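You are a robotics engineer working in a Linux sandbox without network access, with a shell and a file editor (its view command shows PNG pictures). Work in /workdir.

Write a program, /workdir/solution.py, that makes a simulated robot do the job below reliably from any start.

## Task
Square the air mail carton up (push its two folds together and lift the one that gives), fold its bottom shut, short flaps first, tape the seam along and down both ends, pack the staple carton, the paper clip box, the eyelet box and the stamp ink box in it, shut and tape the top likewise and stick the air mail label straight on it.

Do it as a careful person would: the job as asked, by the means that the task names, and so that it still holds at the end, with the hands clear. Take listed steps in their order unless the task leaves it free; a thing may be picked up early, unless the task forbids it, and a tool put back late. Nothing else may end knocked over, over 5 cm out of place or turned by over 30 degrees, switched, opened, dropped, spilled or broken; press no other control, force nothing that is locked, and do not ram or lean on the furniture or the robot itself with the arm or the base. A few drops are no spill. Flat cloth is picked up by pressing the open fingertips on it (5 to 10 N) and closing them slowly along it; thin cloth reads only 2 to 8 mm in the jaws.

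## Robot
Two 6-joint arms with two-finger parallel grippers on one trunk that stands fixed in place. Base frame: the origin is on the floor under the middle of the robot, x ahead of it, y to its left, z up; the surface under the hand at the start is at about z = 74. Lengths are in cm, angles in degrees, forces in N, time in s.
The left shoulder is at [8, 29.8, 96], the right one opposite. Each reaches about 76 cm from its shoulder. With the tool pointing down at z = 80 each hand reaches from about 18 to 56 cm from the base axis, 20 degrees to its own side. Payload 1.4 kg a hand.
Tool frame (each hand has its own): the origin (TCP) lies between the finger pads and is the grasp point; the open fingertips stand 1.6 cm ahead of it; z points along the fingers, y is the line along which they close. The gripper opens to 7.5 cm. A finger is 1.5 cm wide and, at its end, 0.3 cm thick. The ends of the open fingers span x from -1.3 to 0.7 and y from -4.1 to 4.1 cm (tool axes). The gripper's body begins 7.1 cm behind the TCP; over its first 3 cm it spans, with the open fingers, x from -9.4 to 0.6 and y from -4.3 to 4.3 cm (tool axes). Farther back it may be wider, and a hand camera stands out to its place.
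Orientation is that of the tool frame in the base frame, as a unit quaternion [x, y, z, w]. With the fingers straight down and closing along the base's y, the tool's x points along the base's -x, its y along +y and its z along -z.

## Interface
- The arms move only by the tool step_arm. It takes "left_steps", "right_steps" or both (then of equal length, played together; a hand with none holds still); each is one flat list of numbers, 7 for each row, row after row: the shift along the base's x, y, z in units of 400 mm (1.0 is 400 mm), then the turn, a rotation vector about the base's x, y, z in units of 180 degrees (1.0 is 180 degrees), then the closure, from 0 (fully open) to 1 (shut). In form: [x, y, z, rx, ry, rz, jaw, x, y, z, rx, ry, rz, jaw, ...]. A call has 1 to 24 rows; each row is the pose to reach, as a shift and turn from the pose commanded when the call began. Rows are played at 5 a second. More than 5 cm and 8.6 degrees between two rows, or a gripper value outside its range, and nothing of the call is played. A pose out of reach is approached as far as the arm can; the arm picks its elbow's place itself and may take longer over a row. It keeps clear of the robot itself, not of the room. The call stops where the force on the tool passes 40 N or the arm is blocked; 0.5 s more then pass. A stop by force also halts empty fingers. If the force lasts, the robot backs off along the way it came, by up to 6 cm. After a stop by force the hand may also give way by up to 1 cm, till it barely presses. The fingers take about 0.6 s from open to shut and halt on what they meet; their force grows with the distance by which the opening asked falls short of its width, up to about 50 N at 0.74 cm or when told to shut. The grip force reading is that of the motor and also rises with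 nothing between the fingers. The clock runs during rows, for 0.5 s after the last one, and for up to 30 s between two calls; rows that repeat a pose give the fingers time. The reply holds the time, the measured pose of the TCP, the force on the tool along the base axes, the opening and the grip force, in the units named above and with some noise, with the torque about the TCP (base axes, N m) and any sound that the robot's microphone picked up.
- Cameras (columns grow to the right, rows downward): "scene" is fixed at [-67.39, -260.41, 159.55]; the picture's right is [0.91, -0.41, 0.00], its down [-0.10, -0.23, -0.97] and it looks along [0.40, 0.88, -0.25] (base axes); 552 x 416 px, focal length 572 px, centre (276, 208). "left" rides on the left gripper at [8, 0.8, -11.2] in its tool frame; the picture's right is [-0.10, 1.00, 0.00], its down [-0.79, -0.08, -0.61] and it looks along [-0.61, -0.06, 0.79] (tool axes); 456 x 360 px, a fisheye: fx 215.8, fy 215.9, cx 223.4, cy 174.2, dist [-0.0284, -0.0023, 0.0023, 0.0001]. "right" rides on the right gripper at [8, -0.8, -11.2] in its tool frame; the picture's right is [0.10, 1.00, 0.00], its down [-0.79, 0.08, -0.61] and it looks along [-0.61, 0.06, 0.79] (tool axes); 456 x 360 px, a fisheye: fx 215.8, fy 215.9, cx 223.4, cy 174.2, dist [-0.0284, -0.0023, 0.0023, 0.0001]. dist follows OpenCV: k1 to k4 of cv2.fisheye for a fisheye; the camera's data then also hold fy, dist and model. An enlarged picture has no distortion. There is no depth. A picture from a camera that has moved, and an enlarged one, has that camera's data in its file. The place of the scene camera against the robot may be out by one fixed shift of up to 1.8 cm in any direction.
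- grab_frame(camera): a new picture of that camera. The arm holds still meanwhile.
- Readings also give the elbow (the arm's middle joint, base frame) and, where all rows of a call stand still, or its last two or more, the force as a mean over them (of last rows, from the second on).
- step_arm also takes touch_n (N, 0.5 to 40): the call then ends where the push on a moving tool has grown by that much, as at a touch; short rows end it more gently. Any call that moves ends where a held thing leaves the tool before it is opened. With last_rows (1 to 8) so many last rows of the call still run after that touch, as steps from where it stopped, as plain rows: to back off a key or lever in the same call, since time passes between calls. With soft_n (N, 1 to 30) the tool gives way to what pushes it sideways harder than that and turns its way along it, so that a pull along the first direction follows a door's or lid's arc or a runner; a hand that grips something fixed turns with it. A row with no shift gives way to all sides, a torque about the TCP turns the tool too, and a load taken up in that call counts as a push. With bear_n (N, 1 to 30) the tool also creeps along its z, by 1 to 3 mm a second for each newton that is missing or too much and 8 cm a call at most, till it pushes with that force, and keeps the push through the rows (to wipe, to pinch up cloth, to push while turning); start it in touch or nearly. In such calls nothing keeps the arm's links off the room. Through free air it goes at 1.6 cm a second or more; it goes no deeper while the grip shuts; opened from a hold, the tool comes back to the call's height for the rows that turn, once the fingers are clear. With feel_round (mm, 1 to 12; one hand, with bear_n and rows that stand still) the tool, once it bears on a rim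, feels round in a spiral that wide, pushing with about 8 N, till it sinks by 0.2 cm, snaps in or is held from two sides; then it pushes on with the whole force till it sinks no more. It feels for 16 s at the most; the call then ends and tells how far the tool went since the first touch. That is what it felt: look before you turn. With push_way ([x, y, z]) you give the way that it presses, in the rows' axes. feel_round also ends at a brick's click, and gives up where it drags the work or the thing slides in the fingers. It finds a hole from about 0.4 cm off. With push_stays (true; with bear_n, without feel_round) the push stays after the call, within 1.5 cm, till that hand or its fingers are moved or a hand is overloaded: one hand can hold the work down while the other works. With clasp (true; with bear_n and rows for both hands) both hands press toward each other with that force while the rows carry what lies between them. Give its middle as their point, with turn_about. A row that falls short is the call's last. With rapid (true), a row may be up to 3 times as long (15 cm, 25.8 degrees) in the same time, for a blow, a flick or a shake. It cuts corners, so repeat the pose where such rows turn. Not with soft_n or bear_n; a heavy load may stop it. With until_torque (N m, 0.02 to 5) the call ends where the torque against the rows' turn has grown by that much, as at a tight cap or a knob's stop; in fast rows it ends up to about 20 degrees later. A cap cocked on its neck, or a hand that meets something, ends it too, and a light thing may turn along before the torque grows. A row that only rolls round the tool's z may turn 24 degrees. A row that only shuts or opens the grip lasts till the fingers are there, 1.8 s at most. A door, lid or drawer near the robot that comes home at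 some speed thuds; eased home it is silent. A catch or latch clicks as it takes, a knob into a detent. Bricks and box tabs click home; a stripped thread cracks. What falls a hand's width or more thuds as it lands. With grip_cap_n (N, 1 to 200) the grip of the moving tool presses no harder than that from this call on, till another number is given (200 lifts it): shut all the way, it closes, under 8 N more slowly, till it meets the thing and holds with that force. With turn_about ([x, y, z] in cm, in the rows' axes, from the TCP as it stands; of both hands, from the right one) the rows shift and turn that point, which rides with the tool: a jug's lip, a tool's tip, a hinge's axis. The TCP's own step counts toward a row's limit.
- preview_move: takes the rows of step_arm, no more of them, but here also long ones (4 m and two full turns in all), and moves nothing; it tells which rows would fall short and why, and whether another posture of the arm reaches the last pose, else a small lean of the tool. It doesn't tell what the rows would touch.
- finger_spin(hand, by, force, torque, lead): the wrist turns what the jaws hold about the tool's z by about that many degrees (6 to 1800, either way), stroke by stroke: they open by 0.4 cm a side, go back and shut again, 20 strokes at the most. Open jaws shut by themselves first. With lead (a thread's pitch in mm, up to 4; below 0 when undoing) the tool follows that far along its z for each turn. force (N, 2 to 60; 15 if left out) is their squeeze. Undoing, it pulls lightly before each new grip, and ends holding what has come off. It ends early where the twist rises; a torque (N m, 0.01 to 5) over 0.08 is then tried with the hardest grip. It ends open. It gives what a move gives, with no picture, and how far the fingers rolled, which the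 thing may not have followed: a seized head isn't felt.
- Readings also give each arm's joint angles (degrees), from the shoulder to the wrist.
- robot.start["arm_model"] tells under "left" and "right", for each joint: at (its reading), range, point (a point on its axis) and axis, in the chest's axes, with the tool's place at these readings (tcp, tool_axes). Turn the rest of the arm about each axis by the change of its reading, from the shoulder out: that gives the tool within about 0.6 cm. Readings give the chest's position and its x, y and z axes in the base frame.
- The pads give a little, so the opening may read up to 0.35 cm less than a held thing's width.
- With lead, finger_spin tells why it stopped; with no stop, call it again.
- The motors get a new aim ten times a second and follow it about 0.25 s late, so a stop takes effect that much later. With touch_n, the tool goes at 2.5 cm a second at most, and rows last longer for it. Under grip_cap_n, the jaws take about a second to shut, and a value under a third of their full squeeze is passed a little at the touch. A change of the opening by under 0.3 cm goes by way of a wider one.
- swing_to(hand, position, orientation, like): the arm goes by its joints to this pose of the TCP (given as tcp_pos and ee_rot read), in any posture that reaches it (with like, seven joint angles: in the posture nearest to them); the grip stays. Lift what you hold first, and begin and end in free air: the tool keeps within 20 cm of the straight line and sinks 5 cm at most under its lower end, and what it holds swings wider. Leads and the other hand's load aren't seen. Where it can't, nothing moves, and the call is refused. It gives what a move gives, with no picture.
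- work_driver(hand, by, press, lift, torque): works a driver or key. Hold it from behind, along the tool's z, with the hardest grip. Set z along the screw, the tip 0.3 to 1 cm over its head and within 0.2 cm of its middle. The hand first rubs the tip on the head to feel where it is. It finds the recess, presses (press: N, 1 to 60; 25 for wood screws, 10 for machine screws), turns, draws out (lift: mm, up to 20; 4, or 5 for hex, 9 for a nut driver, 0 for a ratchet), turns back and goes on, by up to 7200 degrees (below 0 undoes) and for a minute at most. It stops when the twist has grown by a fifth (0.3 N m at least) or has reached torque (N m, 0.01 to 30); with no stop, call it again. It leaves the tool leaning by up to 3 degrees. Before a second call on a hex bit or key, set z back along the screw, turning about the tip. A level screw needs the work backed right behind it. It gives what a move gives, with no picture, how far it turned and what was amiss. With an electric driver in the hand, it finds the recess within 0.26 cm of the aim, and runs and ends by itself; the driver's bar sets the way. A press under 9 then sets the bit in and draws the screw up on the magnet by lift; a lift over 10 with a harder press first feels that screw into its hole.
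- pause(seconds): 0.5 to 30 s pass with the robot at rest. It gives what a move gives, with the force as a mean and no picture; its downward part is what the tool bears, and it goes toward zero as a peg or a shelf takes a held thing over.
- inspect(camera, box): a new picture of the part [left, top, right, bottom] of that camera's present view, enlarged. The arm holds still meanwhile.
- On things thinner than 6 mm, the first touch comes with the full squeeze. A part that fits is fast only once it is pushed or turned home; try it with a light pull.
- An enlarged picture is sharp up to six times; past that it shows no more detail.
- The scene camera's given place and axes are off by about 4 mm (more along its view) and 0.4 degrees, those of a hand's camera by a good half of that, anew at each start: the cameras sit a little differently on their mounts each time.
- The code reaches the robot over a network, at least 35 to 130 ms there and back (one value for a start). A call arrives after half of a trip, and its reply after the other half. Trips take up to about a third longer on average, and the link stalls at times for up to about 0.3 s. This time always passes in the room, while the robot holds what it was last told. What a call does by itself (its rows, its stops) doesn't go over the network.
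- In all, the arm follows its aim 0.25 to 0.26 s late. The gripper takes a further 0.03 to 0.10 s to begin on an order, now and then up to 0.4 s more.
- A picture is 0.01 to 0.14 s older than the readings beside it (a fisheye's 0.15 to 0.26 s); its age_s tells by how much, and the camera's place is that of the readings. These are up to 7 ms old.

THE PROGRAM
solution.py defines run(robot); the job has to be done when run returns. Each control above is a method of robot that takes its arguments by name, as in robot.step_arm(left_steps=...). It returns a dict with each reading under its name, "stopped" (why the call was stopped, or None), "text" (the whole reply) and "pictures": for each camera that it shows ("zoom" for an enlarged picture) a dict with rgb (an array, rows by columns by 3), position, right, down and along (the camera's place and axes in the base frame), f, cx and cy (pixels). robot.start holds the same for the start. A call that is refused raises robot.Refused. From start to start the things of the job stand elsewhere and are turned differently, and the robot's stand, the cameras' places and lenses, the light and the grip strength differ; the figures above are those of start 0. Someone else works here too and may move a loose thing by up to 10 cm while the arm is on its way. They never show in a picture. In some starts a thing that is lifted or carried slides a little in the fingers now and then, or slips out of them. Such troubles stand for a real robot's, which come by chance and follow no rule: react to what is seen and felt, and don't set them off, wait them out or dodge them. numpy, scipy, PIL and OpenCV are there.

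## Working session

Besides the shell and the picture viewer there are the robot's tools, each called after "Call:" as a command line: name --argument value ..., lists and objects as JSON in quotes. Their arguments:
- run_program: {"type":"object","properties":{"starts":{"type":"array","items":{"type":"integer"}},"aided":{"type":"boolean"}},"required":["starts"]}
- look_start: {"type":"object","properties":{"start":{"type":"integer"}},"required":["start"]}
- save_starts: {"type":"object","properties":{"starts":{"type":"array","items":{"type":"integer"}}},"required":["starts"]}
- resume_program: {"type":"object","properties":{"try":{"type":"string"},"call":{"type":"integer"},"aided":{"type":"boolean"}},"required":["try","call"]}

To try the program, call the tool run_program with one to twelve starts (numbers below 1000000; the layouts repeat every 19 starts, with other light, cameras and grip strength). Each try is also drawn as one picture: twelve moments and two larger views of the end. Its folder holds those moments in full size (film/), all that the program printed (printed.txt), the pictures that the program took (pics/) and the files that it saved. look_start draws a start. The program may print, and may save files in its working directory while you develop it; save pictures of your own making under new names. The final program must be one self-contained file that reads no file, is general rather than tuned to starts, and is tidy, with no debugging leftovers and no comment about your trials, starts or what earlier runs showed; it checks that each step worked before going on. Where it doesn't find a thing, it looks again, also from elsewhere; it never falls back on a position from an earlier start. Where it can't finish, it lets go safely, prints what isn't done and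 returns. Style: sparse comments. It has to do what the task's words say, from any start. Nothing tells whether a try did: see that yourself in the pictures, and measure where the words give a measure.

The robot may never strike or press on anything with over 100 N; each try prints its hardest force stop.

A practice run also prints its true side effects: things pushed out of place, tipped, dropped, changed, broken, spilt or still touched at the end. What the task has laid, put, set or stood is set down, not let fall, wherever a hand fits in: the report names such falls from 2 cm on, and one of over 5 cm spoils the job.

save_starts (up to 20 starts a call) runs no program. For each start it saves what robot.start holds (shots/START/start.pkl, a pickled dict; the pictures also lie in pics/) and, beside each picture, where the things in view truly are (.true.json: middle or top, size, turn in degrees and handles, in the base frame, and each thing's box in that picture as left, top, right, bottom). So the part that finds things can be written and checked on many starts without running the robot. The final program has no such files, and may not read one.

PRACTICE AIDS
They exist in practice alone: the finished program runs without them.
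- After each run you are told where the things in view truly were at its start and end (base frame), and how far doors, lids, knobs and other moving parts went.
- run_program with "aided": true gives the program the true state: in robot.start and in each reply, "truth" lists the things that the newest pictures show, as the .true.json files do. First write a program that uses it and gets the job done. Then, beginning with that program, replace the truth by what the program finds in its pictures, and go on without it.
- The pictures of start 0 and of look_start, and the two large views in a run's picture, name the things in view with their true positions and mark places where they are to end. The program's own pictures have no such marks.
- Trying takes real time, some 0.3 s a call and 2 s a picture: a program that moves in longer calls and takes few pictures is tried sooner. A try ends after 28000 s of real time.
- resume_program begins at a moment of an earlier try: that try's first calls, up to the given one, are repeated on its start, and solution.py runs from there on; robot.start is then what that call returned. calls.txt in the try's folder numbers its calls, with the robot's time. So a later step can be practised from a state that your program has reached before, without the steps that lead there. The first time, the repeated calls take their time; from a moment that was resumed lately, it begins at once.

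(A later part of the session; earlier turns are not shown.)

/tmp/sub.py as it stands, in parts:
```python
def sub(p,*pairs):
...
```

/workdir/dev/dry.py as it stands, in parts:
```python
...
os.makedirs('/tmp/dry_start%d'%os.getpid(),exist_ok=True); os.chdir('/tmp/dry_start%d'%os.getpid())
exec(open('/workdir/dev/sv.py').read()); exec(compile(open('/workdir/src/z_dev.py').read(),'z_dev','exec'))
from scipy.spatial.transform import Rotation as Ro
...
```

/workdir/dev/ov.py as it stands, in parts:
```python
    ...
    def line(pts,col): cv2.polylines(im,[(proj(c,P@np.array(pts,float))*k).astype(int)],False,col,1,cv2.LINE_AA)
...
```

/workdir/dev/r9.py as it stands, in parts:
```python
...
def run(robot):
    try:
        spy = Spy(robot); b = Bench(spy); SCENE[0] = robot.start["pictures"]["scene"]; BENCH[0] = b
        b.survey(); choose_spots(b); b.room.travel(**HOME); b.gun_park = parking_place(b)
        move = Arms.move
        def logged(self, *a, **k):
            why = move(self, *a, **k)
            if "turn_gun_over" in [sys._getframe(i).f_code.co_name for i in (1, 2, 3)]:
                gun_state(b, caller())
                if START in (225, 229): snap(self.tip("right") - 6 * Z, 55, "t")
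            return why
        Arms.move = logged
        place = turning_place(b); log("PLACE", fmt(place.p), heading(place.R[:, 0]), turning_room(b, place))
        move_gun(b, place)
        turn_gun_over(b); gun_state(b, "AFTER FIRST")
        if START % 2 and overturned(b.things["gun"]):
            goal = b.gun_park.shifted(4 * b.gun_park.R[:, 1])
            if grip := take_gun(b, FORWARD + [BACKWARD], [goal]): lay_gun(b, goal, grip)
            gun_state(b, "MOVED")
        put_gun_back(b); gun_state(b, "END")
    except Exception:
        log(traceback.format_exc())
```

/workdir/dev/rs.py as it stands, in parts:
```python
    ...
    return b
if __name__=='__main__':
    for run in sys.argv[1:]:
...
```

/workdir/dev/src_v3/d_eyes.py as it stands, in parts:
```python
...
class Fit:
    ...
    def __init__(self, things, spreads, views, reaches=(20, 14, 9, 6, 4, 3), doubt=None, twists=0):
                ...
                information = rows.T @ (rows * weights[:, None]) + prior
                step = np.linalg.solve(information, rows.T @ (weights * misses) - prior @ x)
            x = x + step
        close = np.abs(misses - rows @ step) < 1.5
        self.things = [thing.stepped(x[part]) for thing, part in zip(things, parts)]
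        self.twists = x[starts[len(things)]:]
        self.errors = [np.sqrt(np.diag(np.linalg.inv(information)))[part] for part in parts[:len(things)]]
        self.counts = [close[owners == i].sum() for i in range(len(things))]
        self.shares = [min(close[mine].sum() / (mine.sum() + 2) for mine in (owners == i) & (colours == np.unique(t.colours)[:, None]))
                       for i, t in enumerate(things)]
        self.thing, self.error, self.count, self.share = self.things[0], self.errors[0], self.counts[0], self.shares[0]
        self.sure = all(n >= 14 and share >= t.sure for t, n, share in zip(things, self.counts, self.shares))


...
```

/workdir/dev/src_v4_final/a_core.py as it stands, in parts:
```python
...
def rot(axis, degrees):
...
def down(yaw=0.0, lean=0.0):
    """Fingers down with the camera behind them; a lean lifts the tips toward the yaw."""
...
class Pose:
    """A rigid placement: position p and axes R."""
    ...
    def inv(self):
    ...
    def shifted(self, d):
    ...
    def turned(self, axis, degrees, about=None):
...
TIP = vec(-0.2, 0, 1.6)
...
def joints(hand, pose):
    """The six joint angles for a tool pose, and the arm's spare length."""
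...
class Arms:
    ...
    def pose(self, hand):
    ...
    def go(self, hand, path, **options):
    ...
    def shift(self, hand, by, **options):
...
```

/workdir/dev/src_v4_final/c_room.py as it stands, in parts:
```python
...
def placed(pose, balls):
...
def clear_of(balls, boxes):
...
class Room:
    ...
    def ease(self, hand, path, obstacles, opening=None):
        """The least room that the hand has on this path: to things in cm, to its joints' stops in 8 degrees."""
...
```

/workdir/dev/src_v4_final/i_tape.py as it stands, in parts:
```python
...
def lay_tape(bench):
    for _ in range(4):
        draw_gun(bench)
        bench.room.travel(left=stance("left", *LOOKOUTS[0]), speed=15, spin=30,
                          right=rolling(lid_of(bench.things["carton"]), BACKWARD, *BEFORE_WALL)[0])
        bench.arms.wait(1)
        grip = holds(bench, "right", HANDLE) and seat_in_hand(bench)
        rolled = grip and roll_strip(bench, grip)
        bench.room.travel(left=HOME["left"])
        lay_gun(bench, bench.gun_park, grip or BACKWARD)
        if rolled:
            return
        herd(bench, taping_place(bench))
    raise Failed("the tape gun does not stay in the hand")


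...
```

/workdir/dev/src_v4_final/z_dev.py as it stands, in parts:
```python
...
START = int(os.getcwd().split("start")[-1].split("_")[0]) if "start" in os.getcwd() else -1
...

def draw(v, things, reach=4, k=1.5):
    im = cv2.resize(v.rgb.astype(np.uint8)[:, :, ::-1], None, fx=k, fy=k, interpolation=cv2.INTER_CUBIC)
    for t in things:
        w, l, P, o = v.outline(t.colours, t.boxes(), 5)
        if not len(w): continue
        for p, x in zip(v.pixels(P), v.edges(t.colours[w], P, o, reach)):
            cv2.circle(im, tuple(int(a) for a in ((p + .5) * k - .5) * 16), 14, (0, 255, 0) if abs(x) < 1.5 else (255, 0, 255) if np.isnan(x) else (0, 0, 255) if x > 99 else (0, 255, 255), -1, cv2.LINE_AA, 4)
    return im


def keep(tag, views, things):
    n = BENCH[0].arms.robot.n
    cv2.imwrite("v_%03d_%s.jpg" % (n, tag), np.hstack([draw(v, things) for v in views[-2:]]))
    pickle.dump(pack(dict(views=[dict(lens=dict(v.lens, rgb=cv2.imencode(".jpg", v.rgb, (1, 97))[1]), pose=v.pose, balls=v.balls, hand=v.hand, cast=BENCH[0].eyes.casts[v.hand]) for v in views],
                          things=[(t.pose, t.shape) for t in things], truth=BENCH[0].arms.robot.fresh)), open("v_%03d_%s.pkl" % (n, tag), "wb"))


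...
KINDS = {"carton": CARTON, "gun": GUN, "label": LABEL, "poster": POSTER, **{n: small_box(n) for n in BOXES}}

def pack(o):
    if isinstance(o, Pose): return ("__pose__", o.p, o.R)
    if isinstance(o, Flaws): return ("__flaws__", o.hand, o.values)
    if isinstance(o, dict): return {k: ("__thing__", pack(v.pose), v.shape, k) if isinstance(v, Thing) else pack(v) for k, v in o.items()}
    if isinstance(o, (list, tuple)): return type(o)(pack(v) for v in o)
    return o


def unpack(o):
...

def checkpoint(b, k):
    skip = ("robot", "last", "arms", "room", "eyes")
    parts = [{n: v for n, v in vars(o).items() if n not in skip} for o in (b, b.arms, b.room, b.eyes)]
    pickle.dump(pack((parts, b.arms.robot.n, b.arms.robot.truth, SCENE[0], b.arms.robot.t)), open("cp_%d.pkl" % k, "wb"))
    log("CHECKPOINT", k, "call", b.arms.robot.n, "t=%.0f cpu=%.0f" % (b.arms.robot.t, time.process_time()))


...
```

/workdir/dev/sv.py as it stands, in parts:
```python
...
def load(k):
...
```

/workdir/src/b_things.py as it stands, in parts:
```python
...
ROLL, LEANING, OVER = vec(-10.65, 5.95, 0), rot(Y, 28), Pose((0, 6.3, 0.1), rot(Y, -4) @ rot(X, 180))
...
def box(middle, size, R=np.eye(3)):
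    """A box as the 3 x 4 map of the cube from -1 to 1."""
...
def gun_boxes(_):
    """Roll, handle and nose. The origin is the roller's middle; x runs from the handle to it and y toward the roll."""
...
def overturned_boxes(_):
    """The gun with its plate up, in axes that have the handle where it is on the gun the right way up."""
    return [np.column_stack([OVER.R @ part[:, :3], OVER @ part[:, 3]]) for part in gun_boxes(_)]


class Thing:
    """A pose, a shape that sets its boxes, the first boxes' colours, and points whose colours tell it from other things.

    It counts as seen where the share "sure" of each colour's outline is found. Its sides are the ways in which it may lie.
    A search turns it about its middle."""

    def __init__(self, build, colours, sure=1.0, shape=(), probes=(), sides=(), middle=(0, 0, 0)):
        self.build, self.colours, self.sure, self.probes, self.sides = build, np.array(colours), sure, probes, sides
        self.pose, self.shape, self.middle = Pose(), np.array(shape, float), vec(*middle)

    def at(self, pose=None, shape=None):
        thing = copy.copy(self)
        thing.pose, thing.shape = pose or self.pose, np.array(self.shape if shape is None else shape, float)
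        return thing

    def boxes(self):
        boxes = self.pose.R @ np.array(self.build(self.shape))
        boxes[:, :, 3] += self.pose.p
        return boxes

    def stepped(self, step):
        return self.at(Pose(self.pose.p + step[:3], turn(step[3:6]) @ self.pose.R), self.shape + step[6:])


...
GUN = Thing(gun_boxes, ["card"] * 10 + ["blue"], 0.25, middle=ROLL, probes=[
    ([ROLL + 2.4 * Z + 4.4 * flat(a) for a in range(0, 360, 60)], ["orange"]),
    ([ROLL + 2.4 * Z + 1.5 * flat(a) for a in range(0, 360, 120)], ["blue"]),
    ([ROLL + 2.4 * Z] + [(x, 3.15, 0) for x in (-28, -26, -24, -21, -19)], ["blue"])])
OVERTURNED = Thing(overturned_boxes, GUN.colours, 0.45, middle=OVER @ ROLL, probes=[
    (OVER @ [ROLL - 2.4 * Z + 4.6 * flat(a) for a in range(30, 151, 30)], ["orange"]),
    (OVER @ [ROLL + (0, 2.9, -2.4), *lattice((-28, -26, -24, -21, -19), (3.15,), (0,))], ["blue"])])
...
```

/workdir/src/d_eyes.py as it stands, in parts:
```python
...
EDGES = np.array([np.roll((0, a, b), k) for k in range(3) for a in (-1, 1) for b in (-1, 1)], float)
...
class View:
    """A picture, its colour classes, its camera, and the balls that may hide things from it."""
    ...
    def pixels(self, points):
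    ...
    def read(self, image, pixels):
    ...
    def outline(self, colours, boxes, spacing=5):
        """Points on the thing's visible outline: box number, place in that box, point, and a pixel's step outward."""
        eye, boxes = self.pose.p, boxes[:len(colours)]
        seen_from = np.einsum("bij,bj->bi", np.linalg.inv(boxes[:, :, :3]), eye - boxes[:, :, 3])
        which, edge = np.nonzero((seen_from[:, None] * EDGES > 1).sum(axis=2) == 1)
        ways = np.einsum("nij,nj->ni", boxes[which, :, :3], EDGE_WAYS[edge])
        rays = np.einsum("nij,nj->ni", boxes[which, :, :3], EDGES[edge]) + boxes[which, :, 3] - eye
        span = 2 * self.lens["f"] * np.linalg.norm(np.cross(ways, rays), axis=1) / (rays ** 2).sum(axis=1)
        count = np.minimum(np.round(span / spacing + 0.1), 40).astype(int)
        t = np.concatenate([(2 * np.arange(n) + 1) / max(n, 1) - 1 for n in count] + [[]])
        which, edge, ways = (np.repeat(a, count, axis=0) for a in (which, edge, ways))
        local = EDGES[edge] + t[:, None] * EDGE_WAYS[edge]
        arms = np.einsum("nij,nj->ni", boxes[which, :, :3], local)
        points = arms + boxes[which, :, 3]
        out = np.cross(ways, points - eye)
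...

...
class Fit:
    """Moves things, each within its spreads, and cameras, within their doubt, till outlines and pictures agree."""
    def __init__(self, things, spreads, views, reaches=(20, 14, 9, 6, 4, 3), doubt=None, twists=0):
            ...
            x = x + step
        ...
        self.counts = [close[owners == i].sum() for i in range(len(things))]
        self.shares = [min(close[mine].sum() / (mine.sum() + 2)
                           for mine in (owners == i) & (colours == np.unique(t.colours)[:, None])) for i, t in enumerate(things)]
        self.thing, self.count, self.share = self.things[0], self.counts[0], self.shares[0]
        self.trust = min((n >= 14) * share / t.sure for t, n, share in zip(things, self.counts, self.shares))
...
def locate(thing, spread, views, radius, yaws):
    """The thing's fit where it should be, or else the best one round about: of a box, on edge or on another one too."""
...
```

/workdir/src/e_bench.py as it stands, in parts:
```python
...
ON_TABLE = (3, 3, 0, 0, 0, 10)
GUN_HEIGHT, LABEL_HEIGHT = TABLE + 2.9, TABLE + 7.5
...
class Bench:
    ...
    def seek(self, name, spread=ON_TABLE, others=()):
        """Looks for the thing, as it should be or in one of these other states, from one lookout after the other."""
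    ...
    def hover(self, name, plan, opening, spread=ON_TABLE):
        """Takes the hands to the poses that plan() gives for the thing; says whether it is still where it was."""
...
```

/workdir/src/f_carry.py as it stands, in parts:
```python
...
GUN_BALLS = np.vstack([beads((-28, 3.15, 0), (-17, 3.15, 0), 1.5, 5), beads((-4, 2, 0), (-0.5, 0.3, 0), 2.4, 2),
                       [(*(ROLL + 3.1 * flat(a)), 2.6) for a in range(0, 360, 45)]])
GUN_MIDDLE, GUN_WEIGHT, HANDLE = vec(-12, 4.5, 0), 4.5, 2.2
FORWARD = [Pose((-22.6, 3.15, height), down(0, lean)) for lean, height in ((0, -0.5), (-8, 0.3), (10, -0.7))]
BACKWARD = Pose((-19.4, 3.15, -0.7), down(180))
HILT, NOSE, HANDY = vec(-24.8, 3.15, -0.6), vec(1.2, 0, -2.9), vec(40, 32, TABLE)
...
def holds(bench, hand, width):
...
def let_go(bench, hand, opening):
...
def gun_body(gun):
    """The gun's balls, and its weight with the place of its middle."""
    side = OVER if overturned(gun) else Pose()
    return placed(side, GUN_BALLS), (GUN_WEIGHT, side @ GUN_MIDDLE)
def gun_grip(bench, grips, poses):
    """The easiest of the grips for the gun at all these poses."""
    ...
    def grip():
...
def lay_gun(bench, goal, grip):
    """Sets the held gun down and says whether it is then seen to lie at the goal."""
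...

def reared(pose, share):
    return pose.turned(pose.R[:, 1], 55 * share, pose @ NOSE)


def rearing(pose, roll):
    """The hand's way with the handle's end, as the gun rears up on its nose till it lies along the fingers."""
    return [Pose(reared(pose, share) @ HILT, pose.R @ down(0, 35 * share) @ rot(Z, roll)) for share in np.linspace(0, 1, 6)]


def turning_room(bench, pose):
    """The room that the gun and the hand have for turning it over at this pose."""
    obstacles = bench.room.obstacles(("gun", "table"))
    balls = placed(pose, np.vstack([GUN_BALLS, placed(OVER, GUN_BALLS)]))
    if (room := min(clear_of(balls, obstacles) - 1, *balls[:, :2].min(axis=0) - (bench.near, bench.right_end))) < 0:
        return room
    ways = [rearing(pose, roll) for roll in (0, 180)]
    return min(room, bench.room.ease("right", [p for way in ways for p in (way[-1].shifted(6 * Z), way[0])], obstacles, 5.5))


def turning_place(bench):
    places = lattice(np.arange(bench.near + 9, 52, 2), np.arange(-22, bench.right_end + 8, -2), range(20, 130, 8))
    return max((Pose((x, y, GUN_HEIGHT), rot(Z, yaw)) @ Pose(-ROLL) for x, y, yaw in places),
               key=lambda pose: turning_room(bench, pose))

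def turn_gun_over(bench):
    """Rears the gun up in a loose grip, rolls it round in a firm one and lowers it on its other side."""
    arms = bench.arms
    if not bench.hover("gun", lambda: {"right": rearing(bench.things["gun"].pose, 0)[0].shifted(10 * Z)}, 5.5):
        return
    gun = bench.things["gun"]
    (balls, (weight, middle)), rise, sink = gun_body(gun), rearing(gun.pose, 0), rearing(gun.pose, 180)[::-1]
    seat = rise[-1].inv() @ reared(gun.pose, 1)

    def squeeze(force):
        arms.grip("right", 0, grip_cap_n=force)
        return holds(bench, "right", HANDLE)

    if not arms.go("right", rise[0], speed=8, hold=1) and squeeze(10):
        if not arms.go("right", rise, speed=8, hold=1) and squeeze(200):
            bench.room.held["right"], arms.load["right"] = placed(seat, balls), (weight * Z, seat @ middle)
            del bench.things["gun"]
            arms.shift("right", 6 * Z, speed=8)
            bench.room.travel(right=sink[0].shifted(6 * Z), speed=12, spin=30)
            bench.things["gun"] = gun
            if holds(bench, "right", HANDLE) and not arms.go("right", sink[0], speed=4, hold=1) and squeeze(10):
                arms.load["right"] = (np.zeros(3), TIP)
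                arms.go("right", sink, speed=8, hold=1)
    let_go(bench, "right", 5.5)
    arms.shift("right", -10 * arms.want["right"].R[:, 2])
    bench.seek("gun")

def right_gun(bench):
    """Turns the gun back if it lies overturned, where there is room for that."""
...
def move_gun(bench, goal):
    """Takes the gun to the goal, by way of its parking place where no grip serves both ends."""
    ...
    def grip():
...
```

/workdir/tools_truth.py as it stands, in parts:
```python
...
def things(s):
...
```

View /workdir/pics/m.png

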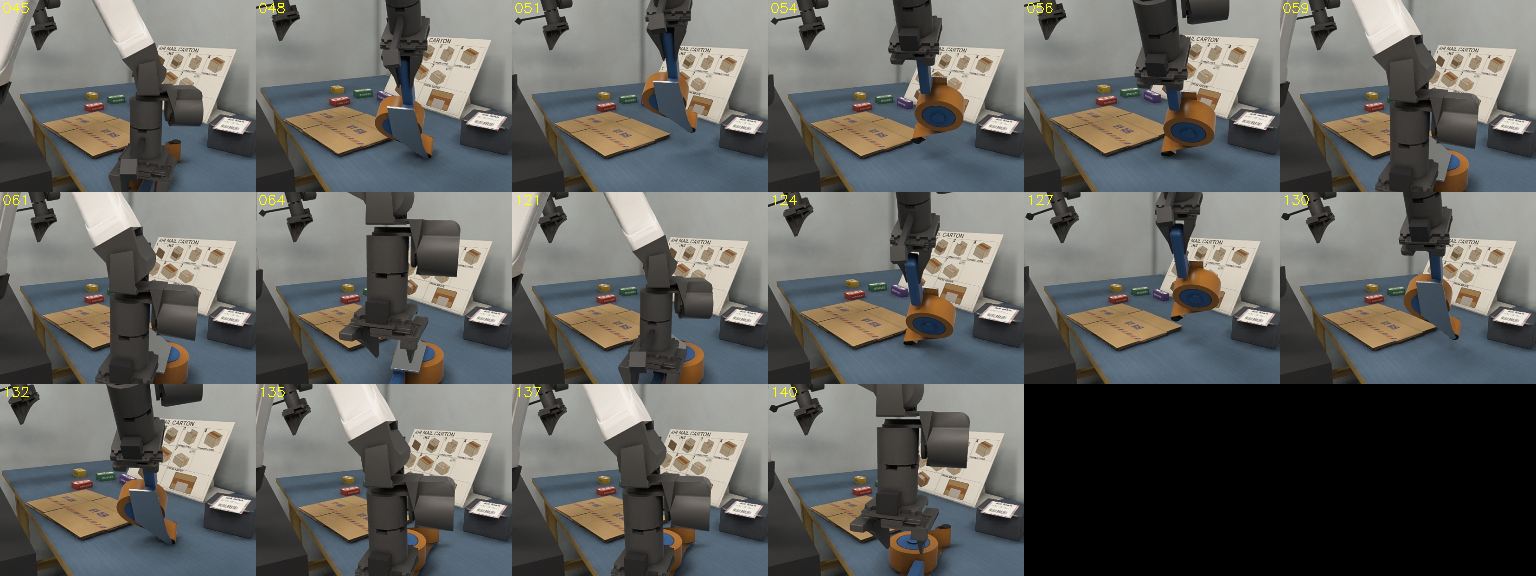

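```bash
cd /workdir && for s in 224 225 226 229; do echo == $s; sed -n '/PLACE/,$p' runs/070_start$s/log.txt | grep SEE | sed 's/ERR.*//' | cut -c1-150; done; ls runs/070_start229/v_*jpg runs/070_start225/v_*jpg | tr '\n' ' '; python3 - <<'E'
import cv2,glob,numpy as np
fs=sorted(glob.glob('/workdir/runs/070_start229/v_0[6-9]*jpg'))
ims=[]
for f in fs:
    im=cv2.imread(f)[:400,-684:][:,80:600].copy(); cv2.putText(im,f.split('/')[-1][:6],(2,16),0,.6,(0,255,255),2); ims.append(im)
ims.append(cv2.imread(sorted(glob.glob('/workdir/runs/070_start229/film/*png'))[-1])[:400,60:580])
ims+=[ims[0]*0]*(-len(ims)%3)
cv2.imwrite('/workdir/pics/m.png',np.vstack([np.hstack(ims[i:i+3]) for i in range(0,len(ims),3)]))
E
```

```text
== 224
[29] SEE gun (60.3 -34.3 76.9) hd 1  0.60/76 
[41] SEE gun (40.5 -34.6 76.9) hd 44  0.61/78 
[43] SEE gun (40.8 -34.8 76.9) hd 44  0.62/71 
[60] SEE gun (39.9 -34.3 76.9) hd 43 seek2 0.25/39 0.52/44 
[62] SEE gun (39.9 -34.3 76.9) hd 43 UNSURE 0.23/51 0.23/51 0.29/24 0.07/13 
[65] SEE gun (39.9 -34.3 76.9) hd 43 seek2 0.12/36 0.15/13 0.04/13 0.00/7 0.53/45 
[83] SEE gun (40.1 -35.3 76.9) hd 42 seek2 0.46/55 0.33/49 0.00/45 0.40/49 0.25/49 
[85] SEE gun (40.0 -35.7 76.9) hd 42  0.74/78 
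[98] SEE gun (42.0 -35.8 76.9) hd 43  0.47/49 
[103] SEE gun (42.1 -35.5 76.9) hd 43 seek2 0.46/58 0.31/54 0.30/51 0.00/47 0.15/52 
[116] SEE gun (59.9 -34.2 76.9) hd 0  0.61/78 
== 225
[29] SEE gun (58.1 -31.2 76.9) hd 6  0.58/78 
[41] SEE gun (49.6 -32.4 76.9) hd 45  0.63/81 
[43] SEE gun (49.7 -32.7 76.9) hd 44  0.66/74 
[68] SEE gun (48.7 -31.9 76.9) hd 45 seek2 0.17/48 0.00/10 0.25/51 0.03/5 0.51/72 
[70] SEE gun (48.7 -31.9 76.9) hd 45 UNSURE 0.22/54 0.21/51 0.23/21 0.00/1 
[73] SEE gun (48.8 -31.9 76.9) hd 45 seek2 0.13/30 0.03/4 0.08/13 0.04/9 0.49/68 
[86] SEE gun (45.5 -33.2 76.9) hd 49 UNSURE 0.21/49 0.21/49 0.06/35 0.20/20 
[89] SEE gun (45.2 -32.6 76.9) hd 49 seek2 0.19/45 0.12/8 0.00/8 0.10/8 0.46/53 
[91] SEE gun (45.2 -32.6 76.9) hd 49 UNSURE 0.18/52 0.21/52 0.24/22 0.32/28 
[97] SEE gun (45.1 -32.6 76.9) hd 50 seek4 0.06/7 0.44/51 0.08/9 0.09/34 0.10/19 0.19/81 0.08/14 0.45/96 
[110] SEE gun (49.8 -32.9 76.9) hd 44 UNSURE 0.18/48 0.18/48 0.25/19 0.00/5 
[113] SEE gun (49.6 -32.4 76.9) hd 44 seek2 0.15/35 0.08/13 0.00/7 0.08/13 0.55/76 
[115] SEE gun (49.6 -32.4 76.9) hd 44 UNSURE 0.29/57 0.29/57 0.03/4 0.00/1 
[118] SEE gun (49.5 -32.3 76.9) hd 44 seek2 0.13/31 0.08/12 0.07/12 0.00/8 0.51/69 
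[144] SEE gun (50.0 -32.9 76.9) hd 44 seek2 0.78/97 0.21/70 0.16/69 0.16/66 0.08/14 
[146] SEE gun (49.9 -33.3 76.9) hd 44  0.66/84 
[158] SEE gun (57.9 -31.5 76.9) hd 5  0.63/80 
== 226
[31] SEE gun (53.2 -35.1 76.9) hd 3  0.63/80 
[43] SEE gun (46.8 -30.7 76.9) hd 44  0.72/84 
[45] SEE gun (46.9 -30.6 76.9) hd 44  0.69/74 
[62] SEE gun (45.9 -30.1 76.9) hd 45 seek2 0.34/57 0.52/64 
[64] SEE gun (45.9 -30.1 76.9) hd 45 UNSURE 0.12/47 0.03/4 0.21/29 0.00/1 
[67] SEE gun (45.9 -30.1 76.9) hd 45 seek2 0.15/31 0.07/9 0.00/7 0.32/57 0.52/62 
[85] SEE gun (46.5 -31.6 76.9) hd 44 seek2 0.74/85 0.24/68 0.12/59 0.15/62 0.12/60 
[87] SEE gun (46.4 -32.0 76.9) hd 43  0.61/78 
[99] SEE gun (53.2 -35.4 76.9) hd 3  0.68/79 
== 229
[29] SEE gun (44.4 -29.3 76.9) hd 10  0.69/66 
[41] SEE gun (39.6 -16.3 76.9) hd 67  0.83/75 
[43] SEE gun (39.8 -16.3 76.9) hd 67  0.68/76 
[70] SEE gun (38.5 -16.6 76.9) hd 68 seek4 0.11/39 0.13/119 0.00/109 0.04/37 0.44/138 0.48/141 0.51/141 0.44/138 
[72] SEE gun (38.5 -16.6 76.9) hd 68 UNSURE 0.17/56 0.11/54 0.35/30 0.31/25 
[78] SEE gun (38.6 -16.6 76.9) hd 68 seek4 0.11/41 0.13/116 0.04/36 0.00/109 0.44/140 0.44/140 0.00/104 0.44/139 
[91] SEE gun (43.1 -48.2 76.9) hd 31 UNSURE 0.19/23 0.09/17 0.07/16 0.12/17 
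SEEK FAILED gun 0.11/34 0.05/18 0.10/31 0.00/14 0.11/33 0.08/24 0.12/36 0.11/25
runs/070_start225/v_029_gun.jpg runs/070_start225/v_041_gun.jpg runs/070_start225/v_043_gun.jpg runs/070_start225/v_068_gun.jpg runs/070_start225/v_070_gun.jpg runs/070_start225/v_073_gun.jpg runs/070_start225/v_086_gun.jpg runs/070_start225/v_089_gun.jpg runs/070_start225/v_091_gun.jpg runs/070_start225/v_097_gun.jpg runs/070_start225/v_110_gun.jpg runs/070_start225/v_113_gun.jpg runs/070_start225/v_115_gun.jpg runs/070_start225/v_118_gun.jpg runs/070_start225/v_144_gun.jpg runs/070_start225/v_146_gun.jpg runs/070_start225/v_158_gun.jpg runs/070_start229/v_029_gun.jpg runs/070_start229/v_041_gun.jpg runs/070_start229/v_043_gun.jpg runs/070_start229/v_070_gun.jpg runs/070_start229/v_072_gun.jpg runs/070_start229/v_078_gun.jpg runs/070_start229/v_091_gun.jpg 
```

View /workdir/pics/m.png

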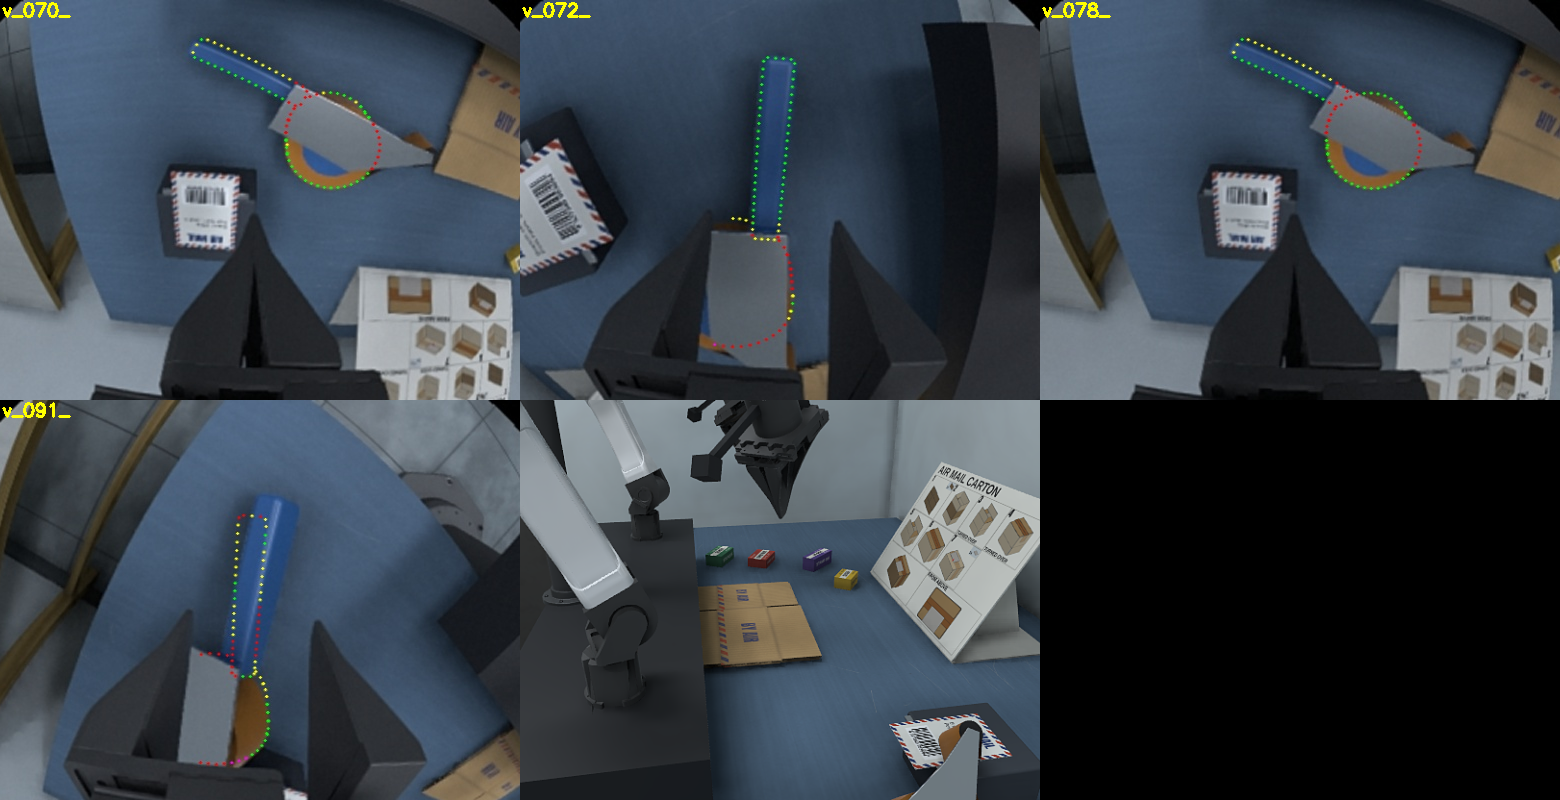

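```bash
cd /workdir && sed -n 229,248p src/z_dev.py | cut -c1-160; cat > dev/g5.py <<'E'
exec(open('/workdir/dev/sv.py').read())
src=open('/workdir/src/z_dev.py').read(); KINDS={}
exec(src[src.index('def pack(o)'):src.index('def checkpoint')])
def loadv(f):
    d=unpack(pickle.load(open(f,'rb'))); vs=[]
    for v in d['views']:
        lens=dict(v['lens']); lens['rgb']=cv2.imdecode(lens['rgb'],1); w=View(lens,v['cast'],v['balls']); w.pose=v['pose']; vs.append(w)
    return vs,d['things'][0][0],d['truth']
if __name__=='__main__':
  ims=[]
  for f in ('070_start229/v_070_gun','070_start225/v_113_gun','070_start226/v_067_gun'):
    vs,P,_=loadv('/workdir/runs/'+f+'.pkl'); v=vs[1]
    xs,ys=np.meshgrid(np.arange(-22,4,.05),np.arange(13,-4,-.05))
    im=(v.read(v.rgb,v.pixels(P@OVER@np.stack([xs,ys,xs*0-2.9],-1)))*255).astype(np.uint8)[:,:,::-1].copy()
    for x in range(-20,4,5): cv2.line(im,(int((x+22)*20),0),(int((x+22)*20),340),(0,255,255),1); cv2.putText(im,str(x),(int((x+22)*20)+2,12),0,.45,(0,255,255))
    for y in range(0,13,5): cv2.line(im,(0,int((13-y)*20)),(520,int((13-y)*20)),(0,255,255),1); cv2.putText(im,str(y),(2,int((13-y)*20)-2),0,.45,(0,255,255))
    ims.append(im)
  cv2.imwrite('/workdir/pics/m.png',np.hstack(ims))
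E
python3 dev/g5.py
```

```text
KINDS = {"carton": CARTON, "gun": GUN, "label": LABEL, "poster": POSTER, **{n: small_box(n) for n in BOXES}}


def pack(o):
    if isinstance(o, Pose): return ("__pose__", o.p, o.R)
    if isinstance(o, Flaws): return ("__flaws__", o.hand, o.values)
    if isinstance(o, dict): return {k: ("__thing__", pack(v.pose), v.shape, k) if isinstance(v, Thing) else pack(v) for k, v in o.items()}
    if isinstance(o, (list, tuple)): return type(o)(pack(v) for v in o)
    return o


def unpack(o):
    if isinstance(o, tuple) and o and isinstance(o[0], str):
        if o[0] == "__pose__": return Pose(o[1], o[2])
        if o[0] == "__flaws__": return Flaws(o[1], o[2])
        if o[0] == "__thing__": return (FLAT_CARTON if o[3] == "carton" and o[2][0] < 20 else KINDS[o[3]]).at(unpack(o[1]), o[2])
    if isinstance(o, dict): return {k: unpack(v) for k, v in o.items()}
    if isinstance(o, (list, tuple)): return type(o)(unpack(v) for v in o)
    return o
```

View /workdir/pics/m.png

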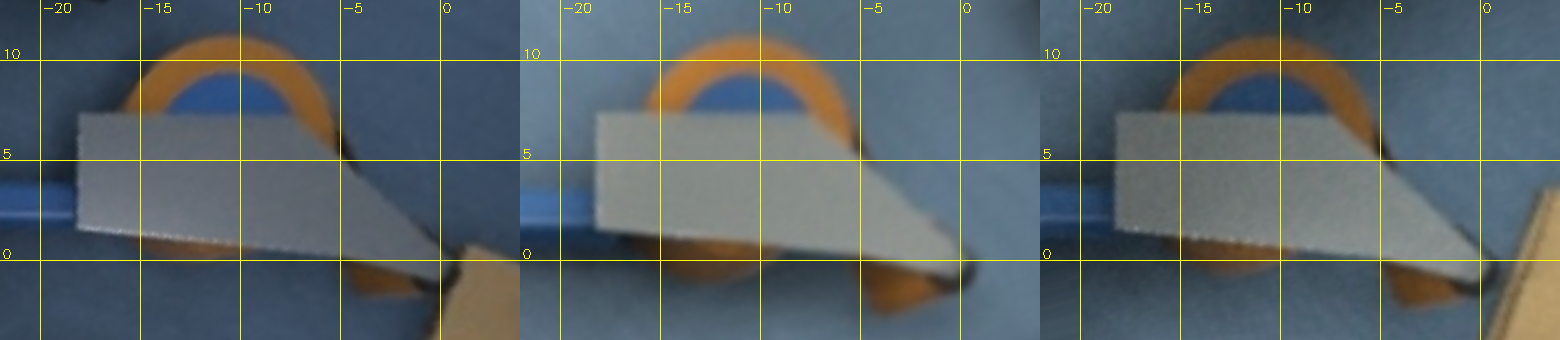

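```bash
cd /workdir && cat > /tmp/e6.py <<'E'
exec(open('/tmp/sub.py').read())
sub('src/b_things.py',
('''    return [np.column_stack([OVER.R @ part[:, :3], OVER @ part[:, 3]]) for part in gun_boxes(_)]
''','''    plate = [box((-12.7, 4.1, -2.9), (10.8, 6.4, 0.6)), box((-5.3, 2.1, -2.9), (10.3, 4.5, 0.6), rot(Z, -43))]
    return [np.column_stack([OVER.R @ part[:, :3], OVER @ part[:, 3]]) for part in gun_boxes(_) + plate]
'''),
('''Thing(overturned_boxes, GUN.colours, 0.45,''','''Thing(overturned_boxes, [*GUN.colours, "", "", ""], 0.5,'''),
('''    A search turns it about its middle."""''','''    A search turns it about its middle. A box whose colour is left blank only hides what lies behind it."""'''))
sub('src/d_eyes.py',
('''        which, edge = np.nonzero((seen_from[:, None] * EDGES > 1).sum(axis=2) == 1)
''','''        which, edge = np.nonzero(((seen_from[:, None] * EDGES > 1).sum(axis=2) == 1) & (colours != "")[:, None])
'''),
('''        self.shares = [min(close[mine].sum() / (mine.sum() + 2)
                           for mine in (owners == i) & (colours == np.unique(t.colours)[:, None])) for i, t in enumerate(things)]
''','''        self.shares = [min(close[(mine := (owners == i) & (colours == colour))].sum() / (mine.sum() + 2)
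                           for colour in set(t.colours) - {""}) for i, t in enumerate(things)]
'''))
E
python3 /tmp/e6.py; python3 - <<'E'
exec(open('/tmp/sub.py').read())
sub('/workdir/src/d_eyes.py',
('''        self.shares = [min(close[(mine := (owners == i) & (colours == colour))].sum() / (mine.sum() + 2)
                           for colour in set(t.colours) - {""}) for i, t in enumerate(things)]
''','''        self.shares = [min(close[mine].sum() / (mine.sum() + 2) for mine in
                           (owners == i) & (colours == np.setdiff1d(t.colours, [""])[:, None])) for i, t in enumerate(things)]
'''))
E
cat > dev/g6.py <<'E'
__name__='x'; exec(open('/workdir/dev/g5.py').read())
for f in sorted(glob.glob('/workdir/runs/%s*/v_*_gun.pkl'%sys.argv[1])):
    vs,P,T=loadv(f); t=T.get('blue tape gun',{})
    r=[locate(K.at(P.shifted((.5,-.5,0))),ON_TABLE,vs,13,range(-45,46,15)) for K in (GUN,OVERTURNED)]
    print(f[18:32][5:],f[-13:-8],len(vs),'tilt',t.get('tilt'),'up %.2f/%d over %.2f/%d'%(r[0].share,r[0].count,r[1].share,r[1].count),'WRONG' if (r[1].share>r[0].share)!=(t.get('tilt',0)>90) else '',flush=True)
E
(python3 dev/g6.py 070_start22[45] > /tmp/a.txt & python3 dev/g6.py 070_start22[69] > /tmp/b.txt; wait; cat /tmp/a.txt /tmp/b.txt | paste - - | cut -c1-130)
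```

```text
224/v_029 v_029 1 tilt 0 up 0.61/74 over 0.16/28 	224/v_041 v_041 1 tilt 0 up 0.63/77 over 0.13/21 
224/v_043 v_043 1 tilt 0 up 0.61/69 over 0.15/24 	224/v_060 v_060 2 tilt 176 up 0.25/36 over 0.68/38 
224/v_062 v_062 1 tilt 176 up 0.00/3 over 0.35/48 	224/v_065 v_065 2 tilt 176 up 0.11/10 over 0.65/36 
224/v_083 v_083 2 tilt 0 up 0.62/58 over 0.33/38 	224/v_085 v_085 1 tilt 0 up 0.72/74 over 0.15/22 
224/v_098 v_098 1 tilt 0 up 0.29/45 over 0.06/15 	224/v_103 v_103 2 tilt 0 up 0.46/57 over 0.33/34 
224/v_116 v_116 1 tilt 0 up 0.63/74 over 0.08/19 	225/v_029 v_029 1 tilt 0 up 0.58/74 over 0.06/21 
225/v_041 v_041 1 tilt 0 up 0.62/77 over 0.09/22 	225/v_043 v_043 1 tilt 0 up 0.62/72 over 0.16/25 
225/v_068 v_068 2 tilt 176 up 0.28/53 over 0.70/61 	225/v_070 v_070 1 tilt 176 up 0.00/0 over 0.47/53 
225/v_073 v_073 2 tilt 176 up 0.30/51 over 0.71/61 	225/v_086 v_086 1 tilt 176 up 0.10/11 over 0.38/43 
225/v_089 v_089 2 tilt 176 up 0.06/8 over 0.52/47 	225/v_091 v_091 1 tilt 176 up 0.00/0 over 0.10/21 
225/v_097 v_097 4 tilt 176 up 0.19/83 over 0.43/77 	225/v_110 v_110 1 tilt 176 up 0.02/9 over 0.33/46 
225/v_113 v_113 2 tilt 176 up 0.29/51 over 0.67/62 	225/v_115 v_115 1 tilt 176 up 0.00/2 over 0.60/56 
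225/v_118 v_118 2 tilt 176 up 0.24/48 over 0.70/59 	225/v_144 v_144 2 tilt 0 up 0.73/95 over 0.23/46 
225/v_146 v_146 1 tilt 0 up 0.65/79 over 0.08/16 	225/v_158 v_158 1 tilt 0 up 0.62/78 over 0.08/19 
226/v_031 v_031 1 tilt 0 up 0.59/75 over 0.12/24 	226/v_043 v_043 1 tilt 0 up 0.68/79 over 0.09/21 
226/v_045 v_045 1 tilt 0 up 0.67/70 over 0.11/20 	226/v_062 v_062 2 tilt 176 up 0.32/54 over 0.78/62 
226/v_064 v_064 1 tilt 176 up 0.00/1 over 0.29/49 	226/v_067 v_067 2 tilt 176 up 0.30/57 over 0.78/63 
226/v_085 v_085 2 tilt 0 up 0.71/86 over 0.29/50 	226/v_087 v_087 1 tilt 0 up 0.61/76 over 0.10/21 
226/v_099 v_099 1 tilt 0 up 0.68/78 over 0.09/18 	229/v_029 v_029 1 tilt 0 up 0.72/67 over 0.14/23 
229/v_041 v_041 1 tilt 0 up 0.77/71 over 0.13/24 	229/v_043 v_043 1 tilt 0 up 0.63/73 over 0.12/22 
229/v_070 v_070 4 tilt 176 up 0.13/120 over 0.61/142 	229/v_072 v_072 1 tilt 176 up 0.00/0 over 0.21/53 
229/v_078 v_078 4 tilt 176 up 0.19/125 over 0.63/143 	229/v_091 v_091 1 tilt 141 up 0.00/6 over 0.25/24 
```

```bash
cd /workdir && cat > dev/g7.py <<'E'
__name__='x'; exec(open('/workdir/dev/g5.py').read())
src=open('/workdir/src/z_dev.py').read(); exec(src[src.index('def draw('):src.index('def keep(')])
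ims=[]
for f,K in (('070_start225/v_097',OVERTURNED),('070_start224/v_103',GUN)):
    vs,P,T=loadv('/workdir/runs/'+f+'_gun.pkl'); r=Fit([K.at(P)],[ON_TABLE],vs); print(r.share,r.thing.pose.p)
    ims+=[draw(v,[r.thing])[:300,60:560] for v in vs[-4:] if len(v.outline(K.colours,r.thing.boxes())[0])>5]
ims+=[ims[0]*0]*(-len(ims)%3)
cv2.imwrite('/workdir/pics/m.png',np.vstack([np.hstack(ims[i:i+3]) for i in range(0,len(ims),3)]))
E
python3 dev/g7.py
```

```text
0.4489795918367347 [ 44.97 -32.58  76.9 ]
0.46153846153846156 [ 42.1  -35.57  76.9 ]
```

View /workdir/pics/m.png

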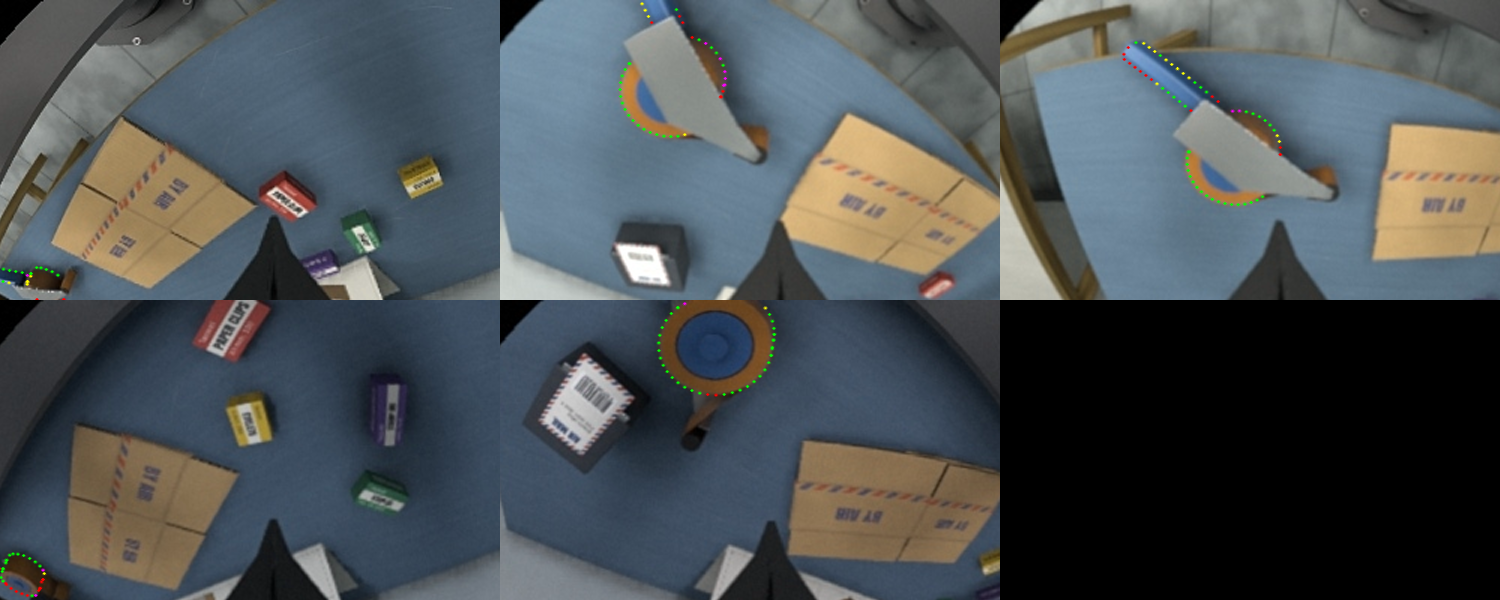

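```bash
cd /workdir && python3 - <<'E'
exec(open('/tmp/sub.py').read())
p='src/f_carry.py'; s=open(p).read()
a,b=s.index('def reared('),s.index('def turning_place(')
s=s[:a]+'''def reared(pose, share):
    return pose.turned(pose.R[:, 1], 55 * share, pose @ NOSE)


def turning_ways(pose):
    """The hand's ways with the handle's end: up till the gun, reared on its nose, lies along the fingers; round; down."""
    rise = [Pose(reared(pose, share) @ HILT, pose.R @ down(0, 35 * share)) for share in np.linspace(0, 1, 6)]
    rolls = np.linspace(0, -180, 5) * np.sign(joints("right", rise[-1])[0][5])
    return (rise, [rise[-1].shifted(5 * Z) @ Pose(R=rot(Z, roll)) for roll in rolls],
            [at.shifted(0.8 * Z) @ Pose(R=rot(Z, 180)) for at in rise[::-1]])


def turning_room(bench, pose):
    obstacles = bench.room.obstacles(("gun", "table"))
    balls = placed(pose, np.vstack([GUN_BALLS, placed(OVER, GUN_BALLS)]))
    if (room := min(clear_of(balls, obstacles) - 1, *balls[:, :2].min(axis=0) - (bench.near, bench.right_end))) < 0:
        return room
    rise, roll, sink = turning_ways(pose)
    return min(room, bench.room.ease("right", [rise[0], *roll[::2], sink[-1]], obstacles, 5.5))


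'''+s[b:]
a,b=s.index('def turn_gun_over('),s.index('def right_gun(')
s=s[:a]+'''def turn_gun_over(bench):
    """Rears the gun up in a loose grip, rolls it round in a firm one and lowers it on its other side."""
    arms = bench.arms

    def squeeze(force):
        arms.grip("right", 0, grip_cap_n=force)
        return holds(bench, "right", HANDLE)

    if not bench.hover("gun", lambda: {"right": turning_ways(bench.things["gun"].pose)[0][0].shifted(10 * Z)}, 5.5):
        return
    pose = bench.things["gun"].pose
    rise, roll, sink = turning_ways(pose)
    if not arms.go("right", rise[0], speed=8, hold=1) and squeeze(10):
        if not arms.go("right", rise, speed=8, hold=1) and squeeze(200):
            arms.load["right"] = (GUN_WEIGHT * Z, rise[-1].inv() @ reared(pose, 1) @ OVER @ GUN_MIDDLE)
            arms.go("right", roll + sink[:1], speed=5, spin=30, hold=1)
            if squeeze(10):
                arms.load["right"] = (np.zeros(3), TIP)
                arms.go("right", sink, speed=8, hold=1)
    let_go(bench, "right", 5.5)
    arms.shift("right", -10 * arms.want["right"].R[:, 2])
    bench.seek("gun")


'''+s[b:]
open(p,'w').write(s)
sub('src/b_things.py',('"", "", ""], 0.5,','"", "", ""], 0.42,'))
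sub('src/i_tape.py',('''        lay_gun(bench, bench.gun_park, grip or BACKWARD)
''','''        if not lay_gun(bench, bench.gun_park, grip or BACKWARD):
            move_gun(bench, bench.gun_park)
'''))
sub('dev/r9.py',('''            goal = b.gun_park.shifted(4 * b.gun_park.R[:, 1])
''','''            obs = b.room.obstacles(("gun", "table")); dice = np.random.default_rng(START)
            goals = [Pose((dice.uniform(b.near + 14, 50), dice.uniform(-55, -22), GUN_HEIGHT), rot(Z, dice.uniform(-20, 90))) @ Pose(-ROLL) for _ in range(200)]
            goal = next(g for g in goals if clear_of(placed(g @ OVER, GUN_BALLS), obs) > 2.5 and (g @ ROLL)[1] > b.right_end + 10 and gun_grip(b, FORWARD + [BACKWARD], [g, place])[1] > 1)
'''),('if START in (225, 229): snap','if START in (): snap'),('if START % 2 and overturned','if overturned'))
E
cat >> dev/r9.py <<'E'
E
(TURN=1 python3 dev/dry.py 1 0 1 2 3 4 5 6 7 8 9 > /tmp/a.txt 2>&1 & TURN=1 python3 dev/dry.py 1 10 11 12 13 14 15 16 17 18 > /tmp/b.txt 2>&1; wait; cat /tmp/a.txt /tmp/b.txt | sed -E 's/spot.*cpu=//; s/park [^(]*//g' | cut -c1-200); ./mk.sh dev/r9.py
```

```text
0 12 turn (35 -40 36) room 2.3 (4.2s) turn (31 -22 68) room 2.5 (6.2s) 
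1 7 turn (31 -24 68) room 2.0 (2.5s) turn (31 -22 68) room 2.5 (2.6s) 
2 5 turn (34 -26 60) room 2.4 (1.8s) turn (34 -26 60) room 2.4 (1.9s) 
3 9 turn (38 -36 44) room 2.2 (3.1s) turn (34 -26 60) room 2.4 (4.3s) 
4 7 turn (33 -26 60) room 2.5 (3.0s) turn (31 -22 68) room 2.5 (3.0s) 
5 13 turn (33 -26 60) room 2.5 (5.9s) turn (31 -22 68) room 2.5 (6.0s) 
6 12 turn (34 -44 28) room 2.3 (4.8s) turn (34 -26 60) room 2.4 (6.3s) 
7 14 turn (34 -44 28) room 2.3 (5.4s) turn (32 -22 68) room 2.5 (6.8s) 
8 17 turn (31 -22 68) room 2.5 (7.6s) turn (31 -22 68) room 2.5 (7.6s) 
9 8 turn (43 -38 44) room 1.8 (3.0s) turn (39 -28 60) room 2.2 (4.2s) 
10 5 turn (41 -32 52) room 2.0 (2.2s) turn (39 -28 60) room 2.2 (2.6s) 
11 9 turn (38 -32 44) room 1.0 (2.9s) turn (32 -22 68) room 2.5 (4.3s) 
12 8 turn (35 -30 52) room 2.3 (3.3s) turn (31 -22 68) room 2.5 (3.5s) 
13 15 turn (34 -26 60) room 2.4 (6.2s) turn (32 -22 68) room 2.5 (6.8s) 
14 10 turn (34 -26 60) room 2.4 (4.5s) turn (34 -26 60) room 2.4 (4.4s) 
15 9 turn (29 -36 52) room 1.1 (2.8s) turn (31 -22 68) room 2.5 (4.3s) 
16 10 turn (38 -36 44) room 2.2 (3.8s) turn (34 -26 60) room 2.4 (4.8s) 
17 9 turn (35 -36 44) room 2.3 (3.2s) turn (31 -22 68) room 2.5 (4.8s) 
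18 7 turn (38 -36 44) room 2.2 (2.5s) turn (34 -26 60) room 2.4 (3.4s) 
built
```

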